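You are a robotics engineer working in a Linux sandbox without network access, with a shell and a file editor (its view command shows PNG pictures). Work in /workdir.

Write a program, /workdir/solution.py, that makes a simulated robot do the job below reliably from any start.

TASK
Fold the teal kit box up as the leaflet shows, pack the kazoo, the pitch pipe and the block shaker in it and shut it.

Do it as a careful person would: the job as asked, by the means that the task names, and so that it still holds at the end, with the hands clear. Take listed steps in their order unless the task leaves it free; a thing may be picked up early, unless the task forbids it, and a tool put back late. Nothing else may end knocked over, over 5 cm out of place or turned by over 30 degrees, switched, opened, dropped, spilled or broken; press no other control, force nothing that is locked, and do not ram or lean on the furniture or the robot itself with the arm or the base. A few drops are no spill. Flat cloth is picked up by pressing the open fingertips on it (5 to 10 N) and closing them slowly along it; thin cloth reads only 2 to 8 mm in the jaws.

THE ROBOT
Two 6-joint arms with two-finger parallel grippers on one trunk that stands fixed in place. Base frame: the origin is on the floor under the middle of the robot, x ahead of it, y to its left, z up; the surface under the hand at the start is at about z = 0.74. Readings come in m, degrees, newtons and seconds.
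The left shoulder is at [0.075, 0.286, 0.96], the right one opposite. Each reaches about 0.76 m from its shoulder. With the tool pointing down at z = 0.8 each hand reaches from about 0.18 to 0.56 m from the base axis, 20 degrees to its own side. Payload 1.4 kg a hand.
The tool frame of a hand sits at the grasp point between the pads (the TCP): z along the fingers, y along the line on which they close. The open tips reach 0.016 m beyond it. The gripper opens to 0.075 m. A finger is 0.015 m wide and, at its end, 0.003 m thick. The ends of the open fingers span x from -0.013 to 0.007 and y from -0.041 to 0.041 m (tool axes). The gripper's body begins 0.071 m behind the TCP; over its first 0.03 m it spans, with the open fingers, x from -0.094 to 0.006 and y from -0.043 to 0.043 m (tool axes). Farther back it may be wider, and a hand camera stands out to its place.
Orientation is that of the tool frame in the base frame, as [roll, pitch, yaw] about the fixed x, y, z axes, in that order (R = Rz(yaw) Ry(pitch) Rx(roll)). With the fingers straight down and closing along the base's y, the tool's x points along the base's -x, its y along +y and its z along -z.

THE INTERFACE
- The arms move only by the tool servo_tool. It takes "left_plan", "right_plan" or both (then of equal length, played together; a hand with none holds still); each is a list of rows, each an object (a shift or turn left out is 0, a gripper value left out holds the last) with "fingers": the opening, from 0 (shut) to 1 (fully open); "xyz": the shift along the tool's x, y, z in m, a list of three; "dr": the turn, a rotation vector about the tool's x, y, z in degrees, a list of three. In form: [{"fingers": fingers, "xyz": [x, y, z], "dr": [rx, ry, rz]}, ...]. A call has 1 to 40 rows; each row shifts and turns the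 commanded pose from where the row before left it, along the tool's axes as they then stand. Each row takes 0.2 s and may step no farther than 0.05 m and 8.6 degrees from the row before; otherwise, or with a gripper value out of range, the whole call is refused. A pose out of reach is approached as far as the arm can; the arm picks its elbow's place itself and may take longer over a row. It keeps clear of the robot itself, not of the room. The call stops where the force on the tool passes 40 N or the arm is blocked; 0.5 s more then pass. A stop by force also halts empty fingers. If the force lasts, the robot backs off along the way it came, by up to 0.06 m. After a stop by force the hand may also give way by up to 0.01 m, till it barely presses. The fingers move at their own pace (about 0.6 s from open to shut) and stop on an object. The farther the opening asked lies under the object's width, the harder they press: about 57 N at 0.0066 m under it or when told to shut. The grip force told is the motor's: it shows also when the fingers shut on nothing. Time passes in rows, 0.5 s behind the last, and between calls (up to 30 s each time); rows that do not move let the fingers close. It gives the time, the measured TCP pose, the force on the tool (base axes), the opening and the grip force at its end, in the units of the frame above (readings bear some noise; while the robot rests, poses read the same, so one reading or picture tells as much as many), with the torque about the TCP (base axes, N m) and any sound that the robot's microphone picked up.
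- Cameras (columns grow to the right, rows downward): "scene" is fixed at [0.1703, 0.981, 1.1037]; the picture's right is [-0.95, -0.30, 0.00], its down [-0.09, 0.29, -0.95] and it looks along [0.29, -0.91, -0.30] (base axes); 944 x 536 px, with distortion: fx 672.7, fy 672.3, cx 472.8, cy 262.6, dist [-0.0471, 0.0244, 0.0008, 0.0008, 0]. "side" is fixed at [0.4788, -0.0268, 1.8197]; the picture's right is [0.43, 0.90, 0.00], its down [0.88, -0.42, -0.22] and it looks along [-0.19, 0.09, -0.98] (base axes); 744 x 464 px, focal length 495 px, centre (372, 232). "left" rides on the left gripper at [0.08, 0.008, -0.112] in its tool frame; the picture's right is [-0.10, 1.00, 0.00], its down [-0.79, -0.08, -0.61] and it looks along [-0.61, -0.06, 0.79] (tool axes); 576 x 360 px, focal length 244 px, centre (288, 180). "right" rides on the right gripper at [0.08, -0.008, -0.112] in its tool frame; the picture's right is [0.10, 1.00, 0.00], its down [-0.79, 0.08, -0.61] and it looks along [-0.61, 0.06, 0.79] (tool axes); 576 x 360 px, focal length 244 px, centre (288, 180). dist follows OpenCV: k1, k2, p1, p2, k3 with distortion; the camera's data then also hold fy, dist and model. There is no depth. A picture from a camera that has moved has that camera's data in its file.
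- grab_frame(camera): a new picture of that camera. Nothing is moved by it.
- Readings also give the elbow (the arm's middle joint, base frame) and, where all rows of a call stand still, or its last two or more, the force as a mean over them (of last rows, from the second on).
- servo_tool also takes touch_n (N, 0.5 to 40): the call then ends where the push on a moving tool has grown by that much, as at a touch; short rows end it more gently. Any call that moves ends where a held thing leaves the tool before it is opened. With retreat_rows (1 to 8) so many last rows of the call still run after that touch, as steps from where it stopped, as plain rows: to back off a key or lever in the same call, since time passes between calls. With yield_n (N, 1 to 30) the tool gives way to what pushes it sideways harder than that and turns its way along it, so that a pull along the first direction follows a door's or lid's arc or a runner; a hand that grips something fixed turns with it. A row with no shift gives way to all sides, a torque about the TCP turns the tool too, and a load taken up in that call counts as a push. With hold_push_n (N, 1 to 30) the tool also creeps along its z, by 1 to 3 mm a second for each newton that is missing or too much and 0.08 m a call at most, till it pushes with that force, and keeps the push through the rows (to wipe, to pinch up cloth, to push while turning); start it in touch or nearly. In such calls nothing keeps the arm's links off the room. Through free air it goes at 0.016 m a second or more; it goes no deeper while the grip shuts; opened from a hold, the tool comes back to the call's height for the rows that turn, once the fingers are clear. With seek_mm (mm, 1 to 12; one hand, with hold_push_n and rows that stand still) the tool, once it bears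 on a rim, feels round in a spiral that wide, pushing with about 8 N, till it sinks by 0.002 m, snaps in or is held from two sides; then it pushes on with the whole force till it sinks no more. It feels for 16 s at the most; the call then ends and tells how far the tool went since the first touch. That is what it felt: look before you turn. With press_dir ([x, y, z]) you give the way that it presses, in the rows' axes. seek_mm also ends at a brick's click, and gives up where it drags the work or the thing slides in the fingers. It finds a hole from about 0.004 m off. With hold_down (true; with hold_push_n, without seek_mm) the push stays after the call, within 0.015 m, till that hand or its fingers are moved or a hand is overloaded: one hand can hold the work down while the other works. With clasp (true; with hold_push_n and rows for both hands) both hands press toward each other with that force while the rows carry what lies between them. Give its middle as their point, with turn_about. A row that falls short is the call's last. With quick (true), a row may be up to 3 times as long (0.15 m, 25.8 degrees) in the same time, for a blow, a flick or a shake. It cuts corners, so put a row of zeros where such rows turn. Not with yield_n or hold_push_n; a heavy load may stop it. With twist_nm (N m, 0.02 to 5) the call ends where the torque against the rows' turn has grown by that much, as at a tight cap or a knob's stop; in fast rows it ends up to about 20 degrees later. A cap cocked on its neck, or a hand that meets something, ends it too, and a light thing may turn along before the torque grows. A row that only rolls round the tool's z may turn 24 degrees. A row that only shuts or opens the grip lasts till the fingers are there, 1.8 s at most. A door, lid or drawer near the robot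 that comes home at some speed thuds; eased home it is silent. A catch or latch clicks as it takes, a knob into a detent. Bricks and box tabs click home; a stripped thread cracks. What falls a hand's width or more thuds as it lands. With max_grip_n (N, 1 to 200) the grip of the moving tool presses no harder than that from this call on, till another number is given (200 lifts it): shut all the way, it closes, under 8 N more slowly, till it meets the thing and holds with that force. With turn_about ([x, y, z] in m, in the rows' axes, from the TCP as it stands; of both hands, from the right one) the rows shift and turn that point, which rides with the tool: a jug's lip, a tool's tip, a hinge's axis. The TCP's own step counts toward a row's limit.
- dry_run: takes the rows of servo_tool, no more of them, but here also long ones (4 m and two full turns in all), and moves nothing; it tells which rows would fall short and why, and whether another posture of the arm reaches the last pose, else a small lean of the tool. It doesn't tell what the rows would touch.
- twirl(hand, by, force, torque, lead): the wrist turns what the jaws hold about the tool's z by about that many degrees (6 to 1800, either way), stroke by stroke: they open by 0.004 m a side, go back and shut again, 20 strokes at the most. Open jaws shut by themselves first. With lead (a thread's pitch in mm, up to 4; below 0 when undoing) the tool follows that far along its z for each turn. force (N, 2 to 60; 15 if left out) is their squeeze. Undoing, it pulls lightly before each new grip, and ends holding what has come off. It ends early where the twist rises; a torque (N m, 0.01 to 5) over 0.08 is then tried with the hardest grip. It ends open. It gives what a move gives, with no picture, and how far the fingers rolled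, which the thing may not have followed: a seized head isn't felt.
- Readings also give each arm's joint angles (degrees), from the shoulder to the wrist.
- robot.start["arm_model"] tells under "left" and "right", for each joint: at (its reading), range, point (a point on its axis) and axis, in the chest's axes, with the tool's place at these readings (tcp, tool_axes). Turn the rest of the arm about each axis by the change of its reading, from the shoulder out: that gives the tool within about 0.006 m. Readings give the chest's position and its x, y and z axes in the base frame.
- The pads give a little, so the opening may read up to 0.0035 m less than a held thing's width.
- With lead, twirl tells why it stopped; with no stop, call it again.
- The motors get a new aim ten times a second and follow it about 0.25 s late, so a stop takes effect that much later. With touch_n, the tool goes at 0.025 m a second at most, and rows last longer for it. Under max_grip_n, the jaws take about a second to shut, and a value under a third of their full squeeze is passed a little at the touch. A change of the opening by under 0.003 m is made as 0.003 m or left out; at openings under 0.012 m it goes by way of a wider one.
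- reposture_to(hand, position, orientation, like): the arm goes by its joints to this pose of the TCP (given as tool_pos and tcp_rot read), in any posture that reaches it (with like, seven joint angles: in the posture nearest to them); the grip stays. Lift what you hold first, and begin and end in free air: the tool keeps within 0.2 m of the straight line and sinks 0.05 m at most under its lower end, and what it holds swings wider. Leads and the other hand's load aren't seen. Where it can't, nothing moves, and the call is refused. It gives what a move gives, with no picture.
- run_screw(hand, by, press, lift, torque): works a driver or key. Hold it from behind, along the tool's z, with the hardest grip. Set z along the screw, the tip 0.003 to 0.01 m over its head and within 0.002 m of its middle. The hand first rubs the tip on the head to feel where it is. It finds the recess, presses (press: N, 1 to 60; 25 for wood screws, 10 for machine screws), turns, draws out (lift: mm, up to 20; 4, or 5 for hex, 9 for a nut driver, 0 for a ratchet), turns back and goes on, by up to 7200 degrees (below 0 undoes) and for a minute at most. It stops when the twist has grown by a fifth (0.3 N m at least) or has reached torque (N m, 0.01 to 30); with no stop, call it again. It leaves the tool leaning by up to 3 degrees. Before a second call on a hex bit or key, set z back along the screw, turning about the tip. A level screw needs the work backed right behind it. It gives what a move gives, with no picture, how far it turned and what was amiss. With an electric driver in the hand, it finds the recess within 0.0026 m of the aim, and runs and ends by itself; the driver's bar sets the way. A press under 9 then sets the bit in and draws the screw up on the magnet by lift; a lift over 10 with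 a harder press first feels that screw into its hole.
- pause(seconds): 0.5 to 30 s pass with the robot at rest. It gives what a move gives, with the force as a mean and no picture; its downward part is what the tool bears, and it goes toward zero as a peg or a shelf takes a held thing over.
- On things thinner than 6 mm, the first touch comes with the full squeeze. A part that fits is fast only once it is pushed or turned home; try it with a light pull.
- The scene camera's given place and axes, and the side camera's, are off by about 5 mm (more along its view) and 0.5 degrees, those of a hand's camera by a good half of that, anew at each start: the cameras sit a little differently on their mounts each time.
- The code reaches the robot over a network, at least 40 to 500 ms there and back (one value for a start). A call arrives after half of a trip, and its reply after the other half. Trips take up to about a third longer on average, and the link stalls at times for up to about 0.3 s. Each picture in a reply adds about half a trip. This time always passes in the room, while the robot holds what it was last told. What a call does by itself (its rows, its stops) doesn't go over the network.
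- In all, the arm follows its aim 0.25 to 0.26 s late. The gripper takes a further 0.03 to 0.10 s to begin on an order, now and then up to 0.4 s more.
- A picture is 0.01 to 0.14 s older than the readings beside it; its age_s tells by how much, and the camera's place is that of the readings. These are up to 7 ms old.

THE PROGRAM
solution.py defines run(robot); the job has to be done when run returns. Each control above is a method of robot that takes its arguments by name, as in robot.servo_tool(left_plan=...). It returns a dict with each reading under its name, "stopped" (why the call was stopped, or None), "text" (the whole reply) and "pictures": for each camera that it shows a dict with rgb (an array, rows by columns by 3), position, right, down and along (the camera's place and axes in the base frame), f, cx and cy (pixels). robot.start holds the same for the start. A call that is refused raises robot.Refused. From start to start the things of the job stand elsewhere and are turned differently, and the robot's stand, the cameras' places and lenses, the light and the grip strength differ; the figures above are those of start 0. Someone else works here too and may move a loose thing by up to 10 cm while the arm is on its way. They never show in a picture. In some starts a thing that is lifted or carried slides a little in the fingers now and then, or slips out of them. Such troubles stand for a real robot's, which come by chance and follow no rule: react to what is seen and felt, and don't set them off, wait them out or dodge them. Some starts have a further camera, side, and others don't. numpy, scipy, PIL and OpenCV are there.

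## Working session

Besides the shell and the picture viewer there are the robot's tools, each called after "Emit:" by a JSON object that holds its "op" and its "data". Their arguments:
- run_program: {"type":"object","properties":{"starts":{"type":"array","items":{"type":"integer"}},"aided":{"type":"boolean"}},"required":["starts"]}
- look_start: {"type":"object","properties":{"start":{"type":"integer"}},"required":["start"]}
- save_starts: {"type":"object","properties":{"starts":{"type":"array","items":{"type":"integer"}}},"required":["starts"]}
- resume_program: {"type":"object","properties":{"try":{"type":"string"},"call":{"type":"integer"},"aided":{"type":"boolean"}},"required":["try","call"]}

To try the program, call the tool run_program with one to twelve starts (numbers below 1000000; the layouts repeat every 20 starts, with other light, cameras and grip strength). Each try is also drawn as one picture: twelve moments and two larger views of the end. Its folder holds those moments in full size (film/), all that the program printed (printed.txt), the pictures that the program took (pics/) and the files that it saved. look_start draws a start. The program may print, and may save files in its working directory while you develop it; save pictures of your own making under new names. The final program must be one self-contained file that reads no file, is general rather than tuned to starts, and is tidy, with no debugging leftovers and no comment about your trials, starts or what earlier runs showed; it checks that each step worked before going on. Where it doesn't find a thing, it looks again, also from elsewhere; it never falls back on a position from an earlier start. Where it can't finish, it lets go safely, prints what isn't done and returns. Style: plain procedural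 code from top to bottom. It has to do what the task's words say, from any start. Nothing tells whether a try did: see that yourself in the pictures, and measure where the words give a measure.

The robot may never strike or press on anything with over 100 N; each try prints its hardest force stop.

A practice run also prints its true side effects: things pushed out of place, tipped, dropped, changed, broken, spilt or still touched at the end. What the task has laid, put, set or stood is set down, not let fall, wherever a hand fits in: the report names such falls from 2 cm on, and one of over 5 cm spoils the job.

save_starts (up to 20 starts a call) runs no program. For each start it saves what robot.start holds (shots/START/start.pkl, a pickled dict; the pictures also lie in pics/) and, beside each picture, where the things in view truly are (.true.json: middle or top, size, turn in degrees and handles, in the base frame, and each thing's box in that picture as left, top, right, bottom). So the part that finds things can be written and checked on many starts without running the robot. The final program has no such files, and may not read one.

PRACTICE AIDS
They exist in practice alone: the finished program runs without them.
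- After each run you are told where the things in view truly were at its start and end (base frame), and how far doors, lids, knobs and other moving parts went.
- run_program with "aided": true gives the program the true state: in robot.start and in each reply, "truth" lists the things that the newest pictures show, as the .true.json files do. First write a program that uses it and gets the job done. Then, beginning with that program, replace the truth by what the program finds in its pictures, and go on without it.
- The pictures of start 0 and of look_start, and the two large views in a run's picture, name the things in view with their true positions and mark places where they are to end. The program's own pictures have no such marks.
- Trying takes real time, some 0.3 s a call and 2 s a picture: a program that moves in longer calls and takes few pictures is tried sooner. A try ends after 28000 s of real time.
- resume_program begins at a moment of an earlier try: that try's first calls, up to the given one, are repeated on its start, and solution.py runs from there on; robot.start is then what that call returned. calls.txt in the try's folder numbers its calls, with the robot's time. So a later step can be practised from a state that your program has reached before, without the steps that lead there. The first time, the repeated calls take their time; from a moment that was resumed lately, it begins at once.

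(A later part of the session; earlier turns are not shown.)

Emit:
{"op": "run_program", "data": {"starts": [116,110,103,101,136,107], "aided": true}}

```text
start 116: the program ran to its end; ended at 1845 s after 812 calls; force stops 1, the hardest at 40 N; side effects: none; picture: runs/109_start116/film.png
truly, at the start (base frame, m): teal kit box middle [0.302, 0.129, 0.741], turned 3.0 degrees; kazoo middle [0.296, -0.254, 0.753], turned 32.0 degrees; teal kit box inside top [0.302, 0.131, 0.743], turned 3.0 degrees; pitch pipe middle [0.2, -0.14, 0.749], turned -154.0 degrees; block shaker middle [0.425, -0.207, 0.755], turned 19.0 degrees; teal kit box front wall middle [0.308, 0.02, 0.741], turned to -0.0 degrees (shut 90.0, open 0.0); teal kit box right side middle [0.406, 0.135, 0.741], turned to 0.0 degrees (shut 90.0, open 0.0); teal kit box wall top middle [0.309, -0.006, 0.741], turned to -0.0 degrees (shut 90.0, open 0.0); teal kit box left side middle [0.198, 0.123, 0.741], turned to 0.0 degrees (shut 90.0, open 0.0); teal kit box right front ear middle [0.412, 0.023, 0.741], turned to -0.0 degrees (shut 90.0, open 0.0); teal kit box back wall middle [0.296, 0.238, 0.741], turned to -0.0 degrees (shut 90.0, open 0.0); teal kit box inner wall middle [0.311, -0.031, 0.741], turned to 0.0 degrees (shut 90.0, open 0.0); teal kit box left front ear middle [0.204, 0.012, 0.741], turned to -0.0 degrees (shut 90.0, open 0.0); teal kit box right back ear middle [0.4, 0.243, 0.741], turned to 0.0 degrees (shut 90.0, open 0.0); teal kit box left back ear middle [0.192, 0.232, 0.741], turned to 0.0 degrees (shut 90.0, open 0.0); leaflet middle [0.566, 0.144, 0.873], turned -85.0 degrees
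truly, at the end (base frame, m): teal kit box middle [0.359, 0.05, 0.741], turned -2.0 degrees; kazoo middle [0.32, 0.046, 0.756], turned 87.0 degrees; teal kit box inside top [0.359, 0.052, 0.743], turned -2.0 degrees; pitch pipe middle [0.385, 0.008, 0.752], turned -67.0 degrees; block shaker middle [0.385, 0.087, 0.758], turned 88.0 degrees; yellow patch lead middle [0.295, -0.507, 0.743]; red patch lead middle [0.375, -0.507, 0.743]; blue patch lead middle [0.215, -0.507, 0.743]; yellow patch lead middle [0.455, -0.507, 0.743]; yellow patch plug middle [0.315, -0.612, 0.747], turned 14.0 degrees; yellow patch plug middle [0.275, -0.612, 0.747], turned 171.0 degrees; red patch plug middle [0.355, -0.612, 0.747], turned 128.0 degrees; blue patch plug middle [0.235, -0.612, 0.747], turned 12.0 degrees; red patch plug middle [0.395, -0.612, 0.747], turned 130.0 degrees; blue patch plug middle [0.195, -0.612, 0.747], turned 111.0 degrees; yellow patch plug middle [0.435, -0.612, 0.747], turned 171.0 degrees
truly, parts that move: teal kit box front wall turns from 90 (shut) to 0 (open) degrees: -0 at the start, -0.1 to 90.9 on the way, 89.4 at the end; teal kit box right side turns from 90 (shut) to 0 (open) degrees: 0 at the start, 0 to 129.9 on the way, 89 at the end; teal kit box wall top turns from 90 (shut) to 0 (open) degrees: -0 at the start, -1.6 to 80.1 on the way, 79.8 at the end; teal kit box left side turns from 90 (shut) to 0 (open) degrees: 0 at the start, 0 to 132.9 on the way, 89 at the end; teal kit box right front ear turns from 90 (shut) to 0 (open) degrees: -0 at the start, -0 to 143.9 on the way, 89.6 at the end; teal kit box back wall turns from 90 (shut) to 0 (open) degrees: -0 at the start, -0.1 to 90.6 on the way, 87.1 at the end; teal kit box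 inner wall turns from 90 (shut) to 0 (open) degrees: 0 at the start, 0 to 135.8 on the way, 99.1 at the end; teal kit box left front ear turns from 90 (shut) to 0 (open) degrees: -0 at the start, -0 to 140.7 on the way, 89.6 at the end

start 110: the program ran to its end; ended at 2115 s after 758 calls; force stops 0; side effects: none; picture: runs/109_start110/film.png
truly, at the start (base frame, m): teal kit box middle [0.385, 0.251, 0.741], turned -10.0 degrees; kazoo middle [0.446, -0.129, 0.753], turned -170.0 degrees; teal kit box inside top [0.385, 0.253, 0.743], turned -10.0 degrees; pitch pipe middle [0.426, -0.013, 0.749], turned -10.0 degrees; block shaker middle [0.29, -0.006, 0.755], turned 150.0 degrees; blue patch lead middle [0.315, -0.407, 0.743]; blue patch plug middle [0.295, -0.512, 0.747], turned 111.0 degrees; yellow patch lead middle [0.395, -0.407, 0.743]; blue patch plug middle [0.335, -0.512, 0.747], turned 12.0 degrees; yellow patch plug middle [0.375, -0.512, 0.747], turned 171.0 degrees; yellow patch plug middle [0.415, -0.512, 0.747], turned 14.0 degrees; teal kit box left side middle [0.282, 0.269, 0.741], turned to 0.0 degrees (shut 90.0, open 0.0); teal kit box left front ear middle [0.263, 0.159, 0.741], turned to -0.0 degrees (shut 90.0, open 0.0); red patch lead middle [0.475, -0.407, 0.743]; teal kit box front wall middle [0.366, 0.143, 0.741], turned to -0.0 degrees (shut 90.0, open 0.0); red patch plug middle [0.455, -0.512, 0.747], turned 128.0 degrees
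truly, at the end (base frame, m): teal kit box middle [0.374, 0.05, 0.741], turned -2.0 degrees; kazoo middle [0.334, 0.061, 0.756], turned -91.0 degrees; teal kit box inside top [0.375, 0.051, 0.743], turned -2.0 degrees; pitch pipe middle [0.395, 0.008, 0.752], turned 48.0 degrees; block shaker middle [0.398, 0.078, 0.758], turned -93.0 degrees; blue patch lead middle [0.315, -0.407, 0.743]; yellow patch lead middle [0.395, -0.407, 0.743]; blue patch plug middle [0.335, -0.512, 0.747], turned 12.0 degrees; blue patch plug middle [0.295, -0.512, 0.747], turned 111.0 degrees; yellow patch plug middle [0.375, -0.512, 0.747], turned 171.0 degrees; yellow patch plug middle [0.415, -0.512, 0.747], turned 14.0 degrees; red patch plug middle [0.455, -0.512, 0.747], turned 128.0 degrees; red patch lead middle [0.475, -0.407, 0.743]; red patch plug middle [0.495, -0.512, 0.747], turned 130.0 degrees; yellow patch plug middle [0.535, -0.512, 0.747], turned 171.0 degrees; yellow patch lead middle [0.555, -0.407, 0.743]
truly, parts that move: teal kit box left side turns from 90 (shut) to 0 (open) degrees: 0 at the start, 0 to 132.5 on the way, 89.1 at the end; teal kit box left front ear turns from 90 (shut) to 0 (open) degrees: -0 at the start, -0 to 137.1 on the way, 89.6 at the end; teal kit box front wall turns from 90 (shut) to 0 (open) degrees: -0 at the start, -0.1 to 90.9 on the way, 89.5 at the end; teal kit box wall top turns from 90 (shut) to 0 (open) degrees: -0 at the start, -1.7 to 80 on the way, 79.7 at the end; teal kit box left back ear turns from 90 (shut) to 0 (open) degrees: 0 at the start, -2.2 to 150.6 on the way, 89.4 at the end; teal kit box back wall turns from 90 (shut) to 0 (open) degrees: -0 at the start, -0.1 to 90.6 on the way, 87.1 at the end; teal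 kit box right side turns from 90 (shut) to 0 (open) degrees: 0 at the start, 0 to 124.2 on the way, 89.2 at the end; teal kit box right back ear turns from 90 (shut) to 0 (open) degrees: 0 at the start, 0 to 148.5 on the way, 89.3 at the end

start 103: the program ran to its end; ended at 2248 s after 810 calls; force stops 0; side effects: none; picture: runs/109_start103/film.png
truly, at the start (base frame, m): teal kit box middle [0.302, 0.08, 0.741], turned 4.0 degrees; kazoo middle [0.207, -0.195, 0.753], turned -138.0 degrees; teal kit box inside top [0.302, 0.082, 0.743], turned 4.0 degrees; pitch pipe middle [0.566, -0.137, 0.749], turned -70.0 degrees; block shaker middle [0.337, -0.183, 0.755], turned -142.0 degrees; teal kit box left side middle [0.199, 0.072, 0.741], turned to 0.0 degrees (shut 90.0, open 0.0); teal kit box front wall middle [0.311, -0.029, 0.741], turned to -0.0 degrees (shut 90.0, open 0.0); teal kit box left front ear middle [0.207, -0.039, 0.741], turned to -0.0 degrees (shut 90.0, open 0.0); teal kit box wall top middle [0.313, -0.055, 0.741], turned to -0.0 degrees (shut 90.0, open 0.0); teal kit box inner wall middle [0.315, -0.08, 0.741], turned to 0.0 degrees (shut 90.0, open 0.0); teal kit box back wall middle [0.294, 0.189, 0.741], turned to -0.0 degrees (shut 90.0, open 0.0); teal kit box left back ear middle [0.191, 0.181, 0.741], turned to 0.0 degrees (shut 90.0, open 0.0); teal kit box right side middle [0.406, 0.088, 0.741], turned to 0.0 degrees (shut 90.0, open 0.0); teal kit box right front ear middle [0.415, -0.023, 0.741], turned to -0.0 degrees (shut 90.0, open 0.0); teal kit box right back ear middle [0.398, 0.196, 0.741], turned to 0.0 degrees (shut 90.0, open 0.0); teal kit box lid middle [0.286, 0.293, 0.741],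 turned to 0.0 degrees (shut 90.0, open 0.0)
truly, at the end (base frame, m): teal kit box middle [0.369, 0.048, 0.741], turned -2.0 degrees; kazoo middle [0.329, 0.056, 0.756], turned -92.0 degrees; pitch pipe middle [0.391, 0.011, 0.752], turned 1.0 degrees; block shaker middle [0.393, 0.081, 0.758], turned -92.0 degrees; yellow patch lead middle [0.295, -0.507, 0.743]; red patch lead middle [0.375, -0.507, 0.743]; blue patch lead middle [0.215, -0.507, 0.743]; yellow patch lead middle [0.455, -0.507, 0.743]; yellow patch plug middle [0.315, -0.612, 0.747], turned 14.0 degrees; red patch plug middle [0.355, -0.612, 0.747], turned 128.0 degrees; yellow patch plug middle [0.275, -0.612, 0.747], turned 171.0 degrees; red patch plug middle [0.395, -0.612, 0.747], turned 130.0 degrees; blue patch plug middle [0.235, -0.612, 0.747], turned 12.0 degrees; yellow patch plug middle [0.435, -0.612, 0.747], turned 171.0 degrees; blue patch plug middle [0.195, -0.612, 0.747], turned 111.0 degrees; yellow patch plug middle [0.475, -0.612, 0.747], turned 14.0 degrees
truly, parts that move: teal kit box left side turns from 90 (shut) to 0 (open) degrees: 0 at the start, 0 to 134.1 on the way, 89.1 at the end; teal kit box front wall turns from 90 (shut) to 0 (open) degrees: -0 at the start, -0.1 to 90.7 on the way, 89.4 at the end; teal kit box left front ear turns from 90 (shut) to 0 (open) degrees: -0 at the start, -0 to 143.2 on the way, 89.6 at the end; teal kit box wall top turns from 90 (shut) to 0 (open) degrees: -0 at the start, -1.7 to 82.4 on the way, 81.8 at the end; teal kit box inner wall turns from 90 (shut) to 0 (open) degrees: 0 at the start, 0 to 126.3 on the way, 97.2 at the end; teal kit box back wall turns from 90 (shut) to 0 (open) degrees: -0 at the start, -0.1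 to 90.6 on the way, 87.1 at the end; teal kit box left back ear turns from 90 (shut) to 0 (open) degrees: 0 at the start, -0.1 to 144.7 on the way, 89.3 at the end; teal kit box right side turns from 90 (shut) to 0 (open) degrees: 0 at the start, 0 to 133.5 on the way, 89.5 at the end

start 101: the program ran to its end; ended at 2037 s after 794 calls; force stops 0; side effects: none; picture: runs/109_start101/film.png
truly, at the start (base frame, m): teal kit box middle [0.292, -0.077, 0.741], turned 6.0 degrees; kazoo middle [0.223, -0.314, 0.753], turned -73.0 degrees; teal kit box inside top [0.291, -0.076, 0.743], turned 6.0 degrees; pitch pipe middle [0.321, -0.317, 0.749], turned 89.0 degrees; block shaker middle [0.429, -0.406, 0.755], turned 8.0 degrees; teal kit box left side middle [0.188, -0.088, 0.741], turned to 0.0 degrees (shut 90.0, open 0.0); teal kit box back wall middle [0.28, 0.031, 0.741], turned to -0.0 degrees (shut 90.0, open 0.0); teal kit box left back ear middle [0.177, 0.02, 0.741], turned to 0.0 degrees (shut 90.0, open 0.0); teal kit box right side middle [0.395, -0.067, 0.741], turned to 0.0 degrees (shut 90.0, open 0.0); teal kit box front wall middle [0.303, -0.186, 0.741], turned to -0.0 degrees (shut 90.0, open 0.0); teal kit box right back ear middle [0.384, 0.041, 0.741], turned to 0.0 degrees (shut 90.0, open 0.0); teal kit box inner wall middle [0.308, -0.237, 0.741], turned to 0.0 degrees (shut 90.0, open 0.0); teal kit box left front ear middle [0.2, -0.199, 0.741], turned to -0.0 degrees (shut 90.0, open 0.0); teal kit box wall top middle [0.306, -0.212, 0.741], turned to -0.0 degrees (shut 90.0, open 0.0); teal kit box right front ear middle [0.407, -0.178, 0.741], turned to -0.0 degrees (shut 90.0, open 0.0); teal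 kit box lid middle [0.269, 0.135, 0.741], turned to 0.0 degrees (shut 90.0, open 0.0)
truly, at the end (base frame, m): teal kit box middle [0.377, 0.053, 0.741], turned -1.0 degrees; kazoo middle [0.34, 0.053, 0.756], turned 90.0 degrees; teal kit box inside top [0.377, 0.054, 0.743], turned -1.0 degrees; pitch pipe middle [0.401, 0.01, 0.752], turned 176.0 degrees; block shaker middle [0.402, 0.084, 0.758], turned 88.0 degrees; yellow patch lead middle [0.295, -0.607, 0.743]; red patch lead middle [0.375, -0.607, 0.743]; blue patch lead middle [0.216, -0.607, 0.743]; yellow patch lead middle [0.455, -0.606, 0.743]; teal kit box back wall middle [0.378, 0.14, 0.764], turned to 87.1 degrees (shut 90.0, open 0.0); yellow patch plug middle [0.315, -0.712, 0.747], turned 14.0 degrees; red patch plug middle [0.355, -0.712, 0.747], turned 128.0 degrees; yellow patch plug middle [0.275, -0.712, 0.747], turned 171.0 degrees; teal kit box right back ear middle [0.434, 0.135, 0.764], turned to 89.4 degrees (shut 90.0, open 0.0); red patch plug middle [0.395, -0.712, 0.747], turned 130.0 degrees; blue patch plug middle [0.235, -0.712, 0.747], turned 12.0 degrees
truly, parts that move: teal kit box left side turns from 90 (shut) to 0 (open) degrees: 0 at the start, 0 to 134.1 on the way, 89.1 at the end; teal kit box back wall turns from 90 (shut) to 0 (open) degrees: -0 at the start, -0.1 to 90.6 on the way, 87.1 at the end; teal kit box left back ear turns from 90 (shut) to 0 (open) degrees: 0 at the start, 0 to 144.3 on the way, 89.3 at the end; teal kit box right side turns from 90 (shut) to 0 (open) degrees: 0 at the start, 0 to 128.2 on the way, 89.9 at the end; teal kit box front wall turns from 90 (shut) to 0 (open) degrees: -0 at the start, -0.1 to 90.7 on the way, 89.4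 at the end; teal kit box right back ear turns from 90 (shut) to 0 (open) degrees: 0 at the start, 0 to 149.3 on the way, 89.4 at the end; teal kit box inner wall turns from 90 (shut) to 0 (open) degrees: 0 at the start, 0 to 123.3 on the way, 97.4 at the end; teal kit box left front ear turns from 90 (shut) to 0 (open) degrees: -0 at the start, -0 to 141 on the way, 89.6 at the end

start 136: the program ran to its end; ended at 2016 s after 964 calls; force stops 0; side effects: none; picture: runs/109_start136/film.png
truly, at the start (base frame, m): teal kit box middle [0.302, 0.129, 0.741], turned 3.0 degrees; kazoo middle [0.296, -0.254, 0.753], turned 32.0 degrees; teal kit box inside top [0.302, 0.131, 0.743], turned 3.0 degrees; pitch pipe middle [0.2, -0.14, 0.749], turned -154.0 degrees; block shaker middle [0.425, -0.207, 0.755], turned 19.0 degrees; teal kit box front wall middle [0.308, 0.02, 0.741], turned to -0.0 degrees (shut 90.0, open 0.0); teal kit box right side middle [0.406, 0.135, 0.741], turned to 0.0 degrees (shut 90.0, open 0.0); teal kit box wall top middle [0.309, -0.006, 0.741], turned to -0.0 degrees (shut 90.0, open 0.0); teal kit box left side middle [0.198, 0.123, 0.741], turned to 0.0 degrees (shut 90.0, open 0.0); teal kit box right front ear middle [0.412, 0.023, 0.741], turned to -0.0 degrees (shut 90.0, open 0.0); teal kit box back wall middle [0.296, 0.238, 0.741], turned to -0.0 degrees (shut 90.0, open 0.0); teal kit box inner wall middle [0.311, -0.031, 0.741], turned to 0.0 degrees (shut 90.0, open 0.0); teal kit box left front ear middle [0.204, 0.012, 0.741], turned to -0.0 degrees (shut 90.0, open 0.0); teal kit box right back ear middle [0.4, 0.243, 0.741], turned to 0.0 degrees (shut 90.0, open 0.0); teal kit box left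 back ear middle [0.192, 0.232, 0.741], turned to 0.0 degrees (shut 90.0, open 0.0); leaflet middle [0.566, 0.144, 0.873], turned -85.0 degrees
truly, at the end (base frame, m): teal kit box middle [0.362, 0.045, 0.741], turned -3.0 degrees; kazoo middle [0.323, 0.041, 0.756], turned 87.0 degrees; teal kit box inside top [0.362, 0.046, 0.743], turned -3.0 degrees; pitch pipe middle [0.383, 0.005, 0.752], turned -68.0 degrees; block shaker middle [0.387, 0.072, 0.758], turned 87.0 degrees; yellow patch lead middle [0.295, -0.507, 0.743]; red patch lead middle [0.375, -0.507, 0.743]; blue patch lead middle [0.215, -0.507, 0.743]; yellow patch lead middle [0.455, -0.507, 0.743]; yellow patch plug middle [0.315, -0.612, 0.747], turned 14.0 degrees; red patch plug middle [0.355, -0.612, 0.747], turned 128.0 degrees; yellow patch plug middle [0.275, -0.612, 0.747], turned 171.0 degrees; red patch plug middle [0.395, -0.612, 0.747], turned 130.0 degrees; blue patch plug middle [0.235, -0.612, 0.747], turned 12.0 degrees; yellow patch plug middle [0.435, -0.612, 0.747], turned 171.0 degrees; blue patch plug middle [0.195, -0.612, 0.747], turned 111.0 degrees
truly, parts that move: teal kit box front wall turns from 90 (shut) to 0 (open) degrees: -0 at the start, -0.1 to 91.6 on the way, 89.4 at the end; teal kit box right side turns from 90 (shut) to 0 (open) degrees: 0 at the start, 0 to 135.2 on the way, 89.1 at the end; teal kit box wall top turns from 90 (shut) to 0 (open) degrees: -0 at the start, -1.6 to 81.5 on the way, 81.2 at the end; teal kit box left side turns from 90 (shut) to 0 (open) degrees: 0 at the start, 0 to 130.9 on the way, 89.1 at the end; teal kit box right front ear turns from 90 (shut) to 0 (open) degrees: -0 at the start, -1.8 to 144.8 on the way, 89.6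 at the end; teal kit box back wall turns from 90 (shut) to 0 (open) degrees: -0 at the start, -0.1 to 90.6 on the way, 87.1 at the end; teal kit box inner wall turns from 90 (shut) to 0 (open) degrees: 0 at the start, 0 to 135.5 on the way, 97.8 at the end; teal kit box left front ear turns from 90 (shut) to 0 (open) degrees: -0 at the start, -0 to 145 on the way, 89.6 at the end

start 107: the program ran to its end; ended at 1741 s after 626 calls; force stops 0; side effects: none; picture: runs/109_start107/film.png
truly, at the start (base frame, m): teal kit box middle [0.311, 0.119, 0.741], turned -3.0 degrees; kazoo middle [0.35, -0.164, 0.753], turned -100.0 degrees; teal kit box inside top [0.311, 0.12, 0.743], turned -3.0 degrees; pitch pipe middle [0.553, -0.202, 0.749], turned 152.0 degrees; block shaker middle [0.551, -0.072, 0.755], turned -151.0 degrees; teal kit box inner wall middle [0.303, -0.042, 0.741], turned to 0.0 degrees (shut 90.0, open 0.0); teal kit box front wall middle [0.306, 0.01, 0.741], turned to -0.0 degrees (shut 90.0, open 0.0); teal kit box left front ear middle [0.202, 0.012, 0.741], turned to -0.0 degrees (shut 90.0, open 0.0); teal kit box wall top middle [0.304, -0.016, 0.741], turned to -0.0 degrees (shut 90.0, open 0.0); teal kit box left side middle [0.207, 0.124, 0.741], turned to 0.0 degrees (shut 90.0, open 0.0); teal kit box right front ear middle [0.41, 0.002, 0.741], turned to -0.0 degrees (shut 90.0, open 0.0); teal kit box right side middle [0.415, 0.114, 0.741], turned to 0.0 degrees (shut 90.0, open 0.0); teal kit box back wall middle [0.316, 0.228, 0.741], turned to -0.0 degrees (shut 90.0, open 0.0); teal kit box left back ear middle [0.212, 0.232, 0.741], turned to 0.0 degrees (shut 90.0, open 0.0); yellow patch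 lead middle [0.345, -0.457, 0.743]; teal kit box right back ear middle [0.42, 0.222, 0.741], turned to 0.0 degrees (shut 90.0, open 0.0)
truly, at the end (base frame, m): teal kit box middle [0.377, 0.049, 0.741], turned -4.0 degrees; kazoo middle [0.337, 0.059, 0.756], turned -93.0 degrees; teal kit box inside top [0.377, 0.05, 0.743], turned -4.0 degrees; pitch pipe middle [0.399, 0.003, 0.752], turned -133.0 degrees; block shaker middle [0.401, 0.084, 0.758], turned -94.0 degrees; yellow patch lead middle [0.345, -0.457, 0.743]; blue patch lead middle [0.265, -0.457, 0.743]; red patch lead middle [0.425, -0.457, 0.743]; yellow patch plug middle [0.325, -0.562, 0.747], turned 171.0 degrees; blue patch plug middle [0.285, -0.562, 0.747], turned 12.0 degrees; yellow patch plug middle [0.365, -0.562, 0.747], turned 14.0 degrees; blue patch plug middle [0.245, -0.562, 0.747], turned 111.0 degrees; red patch plug middle [0.405, -0.562, 0.747], turned 128.0 degrees; red patch plug middle [0.445, -0.562, 0.747], turned 130.0 degrees; yellow patch lead middle [0.505, -0.457, 0.743]; yellow patch plug middle [0.485, -0.562, 0.747], turned 171.0 degrees
truly, parts that move: teal kit box inner wall turns from 90 (shut) to 0 (open) degrees: 0 at the start, 0 to 125.3 on the way, 97.8 at the end; teal kit box front wall turns from 90 (shut) to 0 (open) degrees: -0 at the start, -0.1 to 91.5 on the way, 89.4 at the end; teal kit box left front ear turns from 90 (shut) to 0 (open) degrees: -0 at the start, -0 to 141.4 on the way, 89.6 at the end; teal kit box wall top turns from 90 (shut) to 0 (open) degrees: -0 at the start, -1.7 to 81.8 on the way, 81.2 at the end; teal kit box left side turns from 90 (shut) to 0 (open) degrees: 0 at the start, 0 to 129.1 on the way, 89.1 at the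 end; teal kit box right front ear turns from 90 (shut) to 0 (open) degrees: -0 at the start, -0.8 to 148 on the way, 89.6 at the end; teal kit box right side turns from 90 (shut) to 0 (open) degrees: 0 at the start, 0 to 134.6 on the way, 89.2 at the end; teal kit box back wall turns from 90 (shut) to 0 (open) degrees: -0 at the start, -0.1 to 90.6 on the way, 87.1 at the end
```

```bash
cd /workdir && cat sm.sh && ./sm.sh 109 14 220
```

```text
#!/bin/bash
# sm.sh RUN : step summary
for d in runs/$1_*; do echo "# ${d#runs/}"; grep -E "^!!|ERR|== ${2:-[0-9]+} |FAILED|SOUND" $d/log.txt | sed -E 's/ real [0-9]*//; s/\| l \[.*//; s/\.( |\])/\1/g; s/  +/ /g' | cut -c1-${3:-170}; done
# 109_start101
 SOUND heard: click, click
!! The box is folded, packed and shut.
# 109_start103
 SOUND heard: click, click
!! Trying to pack the instruments: the fingers missed the kazoo.
[597 1744s] FAILED | nS89 FW89 nFE90 WT82 IW97 BW38 nBE86 fS90 fFE90 fBE87 nW89 fW91 LF52 | box [370 46 -2] 
!! Trying to pack the instruments: a move was cut short (stopped in row 7 (right hand): the held thing left the tool; the commanded pose is now the measured one).
[697 1927s] FAILED | nS89 FW89 nFE90 WT82 IW97 BW38 nBE86 fS90 fFE90 fBE87 nW89 fW91 LF52 | box [370 46 -2] 
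!! The box is folded, packed and shut.
# 109_start107
 SOUND heard: click, click
!! The box is folded, packed and shut.
# 109_start110
 SOUND heard: click, click
!! The box is folded, packed and shut.
# 109_start116
 SOUND heard: click, click
!! The box is folded, packed and shut.
# 109_start136
 SOUND heard: click, click
!! Trying to pack the instruments: the fingers missed the pitch pipe.
[704 1600s] FAILED | FW89 fS89 WT81 nS89 fFE90 BW38 IW98 nFE90 fBE87 nBE86 nW93 fW87 LF53 | box [363 46 -3] 
!! Trying to pack the instruments: a move was cut short (stopped in row 7 (right hand): the held thing left the tool; the commanded pose is now the measured one).
[870 1773s] FAILED | FW89 fS89 WT81 nS89 fFE90 BW38 IW98 nFE90 fBE87 nBE86 nW93 fW87 LF53 | box [363 46 -3] 
!! The box is folded, packed and shut.
```

```bash
cd /workdir && cat src/b_vis.py
```

```text
# ---------------------------------------------------------------- the box's shape

def both_halves(half):
    return half + [(-x, y) for x, y in half[::-1]]


def mirrored(outline):
    return [(-x, y) for x, y in outline[::-1]]


CARD = 3.0
SIDE = [(81.5, -83.2), (126.6, -83.2), (126.6, 83.2), (81.5, 83.2)]
FRONT_EAR = [(84.5, -83.2), (84.5, -140.8), (114.5, -140.8), (125.6, -121), (125.6, -83.2)]
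BACK_EAR = [(84.5, 83.2), (125.6, 83.2), (125.6, 114), (114.5, 134), (84.5, 134)]
WING = [(77, 136.5), (86, 139.5), (96, 147.5), (105, 160), (113.5, 178), (113.5, 274), (77, 288)]
# Each panel of the flat blank, in mm: the panel that it hangs on, a point and the axis of its crease, its outline.
PANELS = {
    'floor': (None, (0, 0), (0, 0), both_halves([(81.5, -86.5), (81.5, 86.5)])),
    'near side': ('floor', (-81.5, 0), (0, 1), mirrored(SIDE)),
    'far side': ('floor', (81.5, 0), (0, -1), SIDE),
    'near front ear': ('near side', (0, -83.2), (-1, 0), mirrored(FRONT_EAR)),
    'far front ear': ('far side', (0, -83.2), (-1, 0), FRONT_EAR),
    'near back ear': ('near side', (0, 83.2), (1, 0), mirrored(BACK_EAR)),
    'far back ear': ('far side', (0, 83.2), (1, 0), BACK_EAR),
    'front wall': ('floor', (0, -86.5), (-1, 0), both_halves([(83, -131.7), (83, -86.5)])),
    'wall top': ('front wall', (0, -131.7), (-1, 0), both_halves([(79, -138.4), (79, -131.7)])),
    'inner wall': ('wall top', (0, -138.4), (-1, 0), both_halves(
        [(27.5, -180.8), (29.5, -183.4), (60.5, -183.4), (62.5, -180.8), (76.5, -180.8), (79, -138.4)])),
    'back wall': ('floor', (0, 86.5), (1, 0), both_halves([(81.5, 86.5), (81.5, 131.6)])),
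    'lid': ('back wall', (0, 131.6), (1, 0), both_halves([(77, 131.6), (77, 295.2)])),
    'near wing': ('lid', (-77, 0), (0, 1), mirrored(WING)),
    'far wing': ('lid', (77, 0), (0, -1), WING),
    'lid flap': ('lid', (0, 295.2), (1, 0), both_halves([(72.5, 295.2), (60, 331.2)])),
}


def panel_frames(angles):
    """For each panel the rotation and shift that take it from the flat blank to its folded place."""
    frames = {}
    for name, (parent, point, axis, _) in PANELS.items():
        R0, t0 = frames.get(parent, (np.eye(3), np.array([0, 0, CARD / 2])))
        R, p = turn(np.array([*axis, 0]) * angles.get(name, 0)), np.array([*point, 0])
        frames[name] = R0 @ R, R0 @ (p - R @ p) + t0
    return frames


def on_panel(name, xyz, angles=None):
    """Where a point of the flat blank (z from the card's middle) stands in the box's frame."""
    R, t = panel_frames(S['angles'] if angles is None else angles)[name]
    return np.asarray(xyz, float) @ R.T + t


def angle(*names):
    return sum(S['angles'].get(name, 0) for name in names)


def hangs_on(panel, crease):
    return panel is not None and (panel == crease or hangs_on(PANELS[panel][0], crease))


def rim_samples(spacing=4.0):
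    """Points along every panel's outline, with the outline's direction and the panel's number."""
    points, ways, owners = [], [], []
    for number, panel in enumerate(PANELS.values()):
        outline = np.array(panel[3], float)
        for a, b in zip(outline, np.roll(outline, -1, 0)):
            n = int(np.linalg.norm(b - a) / spacing)
            for i in range(n):
                points.append([*(a + (b - a) * (i + 0.5) / n), 0])
                ways.append([*unit(b - a), 0])
                owners.append(number)
    return np.array(points), np.array(ways), np.array(owners)


def blank_raster():
    """The number of the panel at each quarter millimetre of the flat blank, and -1 beside it."""
    raster = np.full((2200, 1120), -1, np.int8)
    for number, panel in enumerate(PANELS.values()):
        cv2.fillPoly(raster, [np.round((panel[3] - RASTER_CORNER) * 64 - 8).astype(np.int32)], number, shift=4)
    return raster


RASTER_CORNER = np.array([-140, -200])
RASTER = blank_raster()
RIM, RIM_WAY, RIM_OWNER = rim_samples()


def cast(p, rays, frames, names=PANELS, behind=None):
    """How far rays from p go till they meet these panels, and whether they meet a teal face or a cut edge."""
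    def panel_at(xy):
        column, row = np.clip((xy - RASTER_CORNER) * 4, 0, np.array(RASTER.shape[::-1]) - 1).astype(int).T
        return RASTER[row, column]

    depth, teal = behind or (np.full(len(rays), 1e6), np.zeros(len(rays), bool))
    for number, name in enumerate(PANELS):
        if name in names:
            A, t = frames[name]
            start, ways = (p - t) @ A, rays @ A
            near, far = [(np.sign(start[2]) * face * CARD / 2 - start[2]) / (ways[:, 2] + 1e-12) for face in (1, -1)]
            first, last = [panel_at(start[:2] + s[:, None] * ways[:, :2]) for s in (near, far)]
            distance = np.where(first == number, near, far)
            hit = ((first == number) | (last == number)) & (distance > 0) & (distance < depth)
            depth, teal = np.where(hit, distance, depth), np.where(hit, first >= 0, teal)
    return depth, teal


# ---------------------------------------------------------------- pictures

def camera_axes(picture):
    return Rotation.from_matrix(np.array([picture['right'], picture['down'], picture['along']]).T).as_matrix()


def project(picture, p, R, points):
    """Pixels of points for a camera at p with the axes R."""
    q = (points - p) @ R
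    xy = q[..., :2] / np.maximum(q[..., 2:], 1e-6)
    if 'dist' in picture:
        k1, k2 = picture['dist'][:2]
        r2 = np.minimum((xy ** 2).sum(-1, keepdims=True), 1.5)
        xy = xy * (1 + k1 * r2 + k2 * r2 ** 2)
    return xy * [picture['f'], picture.get('fy', picture['f'])] + [picture['cx'] - 0.5, picture['cy'] - 0.5]


def sample(image, pixels):
    return map_coordinates(image, [pixels[..., 1], pixels[..., 0]], order=1, mode='nearest')


def rays_through(picture, R, pixels):
    """Directions, of depth 1, through pixels of a hand's camera."""
    xy = (pixels - [picture['cx'] - 0.5, picture['cy'] - 0.5]) / picture['f']
    return np.c_[xy, np.ones(len(xy))] @ R.T


def beside_gripper(picture, gap):
    """1 for the pixels of a hand's camera that its own gripper does not cover."""
    half = gap / 2
    finger = np.array([(7, half, 16), (7, half + 3, 16), (-13, half, 16), (7, half + 23, -47),
                       (7, half + 25, -70), (-60, half, -60)])
    body = np.array([(x, y, z) for x in (-60, 7) for y in (-46, 46) for z in (-64, -90)])
    covered = np.zeros(picture['rgb'].shape[:2], np.uint8)
    for part in (finger, finger * [1, -1, 1], body):
        corners = project(picture, *camera_on_hand(picture, S['est']), part * MM)
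        cv2.fillConvexPoly(covered, cv2.convexHull(corners.astype(np.int32)), 1)
    return 1 - cv2.dilate(covered, np.ones((13, 13), np.uint8)).astype(np.float32)


def prepared(picture, hand=None):
    """A picture with its colour layers; a hand's also with the joint readings and the camera's nominal mount."""
    picture = dict(picture, hand=hand, usable=np.ones(picture['rgb'].shape[:2], np.float32))
    if hand:
        p, R = read_pose(hand)
        picture.update(q=read_joints(hand), gap=gap_of(hand),
                       mount=(R.T @ (picture['position'] - p), R.T @ camera_axes(picture)))
        picture['usable'] = beside_gripper(picture, picture['gap'])
    r, g, b = cv2.GaussianBlur(picture['rgb'].astype(np.float32), (0, 0), 0.7).transpose(2, 0, 1)
    share = 2 * (np.minimum(g, b) - r) / (g + b + 30)
    picture.update(level=(g + b) / 2 - r, share=share, green=g,
                   teal=np.clip((share - 0.17) / 0.12, -1, 1) * np.clip(np.maximum(r, g) / 20, 0, 1) * picture['usable'])
    return picture


def grab(camera):
    return prepared(S['robot'].grab_frame(camera=camera)['pictures'][camera], camera if camera in HANDS else None)


def camera_on_hand(picture, est):
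    cal = est[CAL[picture['hand']]]
    return picture['mount'][0] + cal[6:9] * MM, turn(cal[9:12]) @ picture['mount'][1]


def camera_pose(picture, est=None):
    """True place (m) and axes of a camera in the base frame."""
    if not picture['hand']:
        return np.array(picture['position']), camera_axes(picture)
    est = S['est'] if est is None else est
    p, R = true_forward(picture['hand'], picture['q'], est)[:2]
    shift, axes = camera_on_hand(picture, est)
    return p + R @ shift, R @ axes


def camera_in_box(picture, est=None):
    p, R = camera_pose(picture, est)
    origin, axes = box_frame(None if est is None else est[BOX])
    return (p - origin) @ axes / MM, axes.T @ R


def slopes(function):
    """Jacobian of a function of the estimate."""
    value = function(S['est'])
    return np.array([(function(S['est'] + 0.01 * e) - value) / 0.01 for e in np.eye(len(S['est']))]).T


def find_tip(rgb, near, half=20, zoom=4):
    """Pixel of a fingertip's apex: the top of the grey finger against the coloured card."""
    u, v = np.round(near).astype(int) - half
    patch = cv2.resize(rgb[v:v + 2 * half, u:u + 2 * half].astype(np.float32), None, fx=zoom, fy=zoom,
                       interpolation=cv2.INTER_CUBIC)
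    colour = patch[..., 1:].mean(2) - patch[..., 0]
    card = np.median(colour[:6 * zoom])
    count, labels, stats, _ = cv2.connectedComponentsWithStats((colour < card / 2).astype(np.uint8))
    if card < 25 or count < 2:
        return None
    finger = 1 + np.argmax(stats[1:, 4] * (stats[1:, 1] + stats[1:, 3] == len(patch)))
    top = stats[finger, 1]
    columns = np.nonzero(labels[top:top + 2 * zoom] == finger)[1]
    if top < 3 or np.ptp(columns) > 8 * zoom:
        return None
    return np.array([u + (columns.mean() + 0.5) / zoom, v + top / zoom]) - 0.5


def learn_mount(picture):
    """Correct the camera's place on the hand by where the open fingertips show."""
    half = (picture['gap'] / 2 + 1.5) * MM
    apexes = np.array([[0.0065, -half, 0.015], [0.0065, half, 0.015]])

    def expected(est):
        return project(picture, *camera_on_hand(picture, est), apexes).ravel()

    seen = [find_tip(picture['rgb'], pixel) for pixel in expected(S['est']).reshape(2, 2)]
    if any(pixel is None for pixel in seen):
        return False
    J, surprise = slopes(expected), np.ravel(seen) - expected(S['est'])
    spread = J @ S['cov'] @ J.T + 0.4 ** 2 * np.eye(4)
    if surprise @ np.linalg.solve(spread, surprise) > 25:
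        return False
    gain = S['cov'] @ J.T @ np.linalg.inv(spread)
    S['est'] = S['est'] + gain @ surprise
    S['cov'] = S['cov'] - gain @ J @ S['cov']
    return True


def edge_matches(picture, p, R, angles, reach, ignore):
    """Points where the model's teal ends, their normals in the picture, and how far along these it truly ends.

    Also tells the panels of these points, and of all that were looked for.
    """
    frames = panel_frames(angles)
    A, t = (np.array(part)[RIM_OWNER] for part in zip(*frames.values()))
    facing = np.sign(((p - t) * A[:, :, 2]).sum(1, keepdims=True))
    middle, way = np.einsum('nij,nj->ni', A, RIM) + t, np.einsum('nij,nj->ni', A, RIM_WAY) * facing
    points = np.r_[middle + facing * A[:, :, 2] * CARD / 2, middle - facing * A[:, :, 2] * CARD / 2]
    owners, pixels = np.tile(RIM_OWNER, 2), project(picture, p, R, points)
    along = project(picture, p, R, points + 0.1 * np.r_[way, -way]) - pixels
    normals = np.c_[-along[:, 1], along[:, 0]] / (np.linalg.norm(along, axis=1, keepdims=True) + 1e-12)
    distance = (points - p) @ R[:, 2]
    keep = (pixels > 3).all(1) & (pixels < np.array(picture['teal'].shape[::-1]) - 4).all(1) & (distance > 20)
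    keep &= (sample(picture['usable'], pixels) > 0.9) & ~ignore[owners]
    points, owners, pixels, normals, distance = (part[keep] for part in (points, owners, pixels, normals, distance))
    (depth_in, teal_in), (depth_out, teal_out), (_, teal_far) = (
        cast(p, rays_through(picture, R, pixels + k * normals), frames) for k in (-1.2, 1.2, 7 if reach > 8 else 1.8))
    keep = teal_in & ~teal_out & ~teal_far & (np.minimum(abs(depth_in - distance), abs(depth_out - distance)) < 8)
    points, owners, pixels, normals = (part[keep] for part in (points, owners, pixels, normals))

    steps = np.arange(-reach - 3, reach + 3.01, 0.5)
    lines = pixels[:, None] + steps[None, :, None] * normals[:, None]
    level, share, green, usable = (sample(picture[layer], lines) for layer in ('level', 'share', 'green', 'usable'))
    drop = level[:, 4:-8] - level[:, 8:-4]
    beyond = share[:, 12:] if reach > 8 else np.minimum(share[:, 9:-3], share[:, 12:])
    card = (share > 0.25) | ((green < 14) & (reach <= 8))   # in deep shade the teal is black
    score = drop / (green[:, :-12] + 40) * (card[:, :-12] & (beyond < 0.17) & (usable[:, 12:] > 0.5))
    score *= np.exp(-0.5 * (steps[6:-6] / reach) ** 2)
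    rows, best = np.arange(len(score)), np.clip(score.argmax(1), 1, score.shape[1] - 2)
    a, b, c = drop[rows, best - 1], drop[rows, best], drop[rows, best + 1]
    shifts = steps[6:-6][best] + 0.5 * np.clip(0.5 * (a - c) / np.minimum(a - 2 * b + c, -1e-3), -1, 1)
    found = score[rows, best] > 0.08
    return points[found], normals[found], shifts[found], owners[found], owners


def best_cover(picture, p, R, creases, candidates, every=1):
    """Of these sets of angles for the creases, the one with which the model's teal covers the picture's best."""
    rows, columns = 2 * np.array(np.nonzero(picture['teal'][::2, ::2]))[:, ::every]
    rays, evidence = rays_through(picture, R, np.c_[columns, rows]), picture['teal'][rows, columns]
    moving = [name for name in PANELS if any(hangs_on(name, crease) for crease in creases)]
    behind = cast(p, rays, panel_frames(S['angles']), set(PANELS) - set(moving))

    def cover(degrees):
        return evidence @ cast(p, rays, panel_frames({**S['angles'], **dict(zip(creases, degrees))}), moving, behind)[1]

    return dict(zip(creases, max(candidates, key=cover)))


def best_angles(picture, p, R, creases):
    """Search the angles of these creases, coarsely and then finely."""
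    step = 3 * len(creases)
    best = best_cover(picture, p, R, creases, product(range(0, 115, step), repeat=len(creases)), len(creases) ** 2)
    return best_cover(picture, p, R, creases, product(*(a + np.arange(-2, 3) * step / 3 for a in best.values())))


def fit_box(picture, creases=()):
    """Fit the box's edges in a hand's picture; correct the estimate and these creases' angles, and tell if it fits."""
    p0, R0 = camera_in_box(picture)

    def view(est):
        p, R = camera_in_box(picture, est)
        return np.r_[p, turn_of(R @ R0.T)]

    H = slopes(view)
    view_cov = H @ S['cov'] @ H.T + np.diag(np.square([1.2, 1.2, 0.8, 0.2, 0.2, 0.2]))
    prior = np.eye(6 + len(creases)) / 6.0 ** 2
    prior[:6, :6] = np.linalg.inv(view_cov)
    moved_by = np.array([[hangs_on(name, crease) for name in PANELS] for crease in creases], bool).reshape(-1, len(PANELS))
    loose = np.array([hangs_on(name, S['loose']) for name in PANELS])
    x, start, unknown = np.zeros(len(prior)), dict(S['angles']), moved_by.any(0)
    for reach in (40, 30, 20, 12, 8, 5, 6, 4, 3, 3):
        p, R = p0 + x[:3], turn(x[3:6]) @ R0
        if reach == 6 and creases:
            start.update(best_angles(picture, p, R, creases))
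            unknown[:] = False
        angles = {**start, **{crease: start.get(crease, 0) + d for crease, d in zip(creases, x[6:])}}
        points, normals, shifts, owners, sought = edge_matches(picture, p, R, angles, reach, unknown | loose)
        if len(points) < 12 and reach > 8:
            continue
        if len(points) < 12:
            return False
        motions = [-np.tile(e, (len(points), 1)) for e in np.eye(3)]
        motions += [-np.radians(np.cross(e, points - p)) for e in np.eye(3)]
        for crease, moves in zip(creases, moved_by):
            A, t = panel_frames(angles)[crease]
            hinge, axis = (A[:, :2] @ part for part in PANELS[crease][1:3])
            motions.append(np.radians(np.cross(axis, points - hinge - t)) * moves[owners, None])
        pixels = project(picture, p, R, points)
        J = np.array([((project(picture, p, R, points + 0.01 * m) - pixels) * normals).sum(1) / 0.01 for m in motions]).T
        scale, change = max(0.7, reach / 4), np.zeros(len(x))
        for k in range(5):
            weights = (1 / (1 + ((shifts - J @ change) / scale) ** 2) ** 2 if k else np.full(len(J), 0.25)) / (2 * scale) ** 2
            information = J.T @ (J * weights[:, None]) + prior
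            change = np.linalg.solve(information, J.T @ (weights * shifts) - prior @ x)
        x += change
    good = abs(shifts - J @ change) < 1.3
    S['fit'] = (p0 + x[:3], turn(x[3:6]) @ R0, {**start, **{crease: start[crease] + d for crease, d in zip(creases, x[6:])}}, good.sum(), len(J), len(sought), x, [int((good & moves[owners]).sum()) for moves in moved_by])  # DEV
    as_expected = not creases and np.linalg.norm(x[:3]) < 6
    if good.sum() < max(40, (0.3 if as_expected else 0.4) * len(sought)):
        return False
    if any(moves[owners[good]].sum() < 0.3 * moves[sought].sum() - 3 for moves in moved_by):
        return False
    gain = S['cov'] @ H.T @ prior[:6, :6]
    S['est'] = S['est'] + gain @ x[:6]
    S['cov'] = S['cov'] - gain @ (view_cov - np.linalg.inv(information)[:6, :6]) @ gain.T
    S['angles'].update({crease: start[crease] + d for crease, d in zip(creases, x[6:])})
    return True


def box_may_have_moved(mm, degrees):
    S['cov'][BOX, BOX] += np.diag(np.square([mm, mm, degrees]))
```

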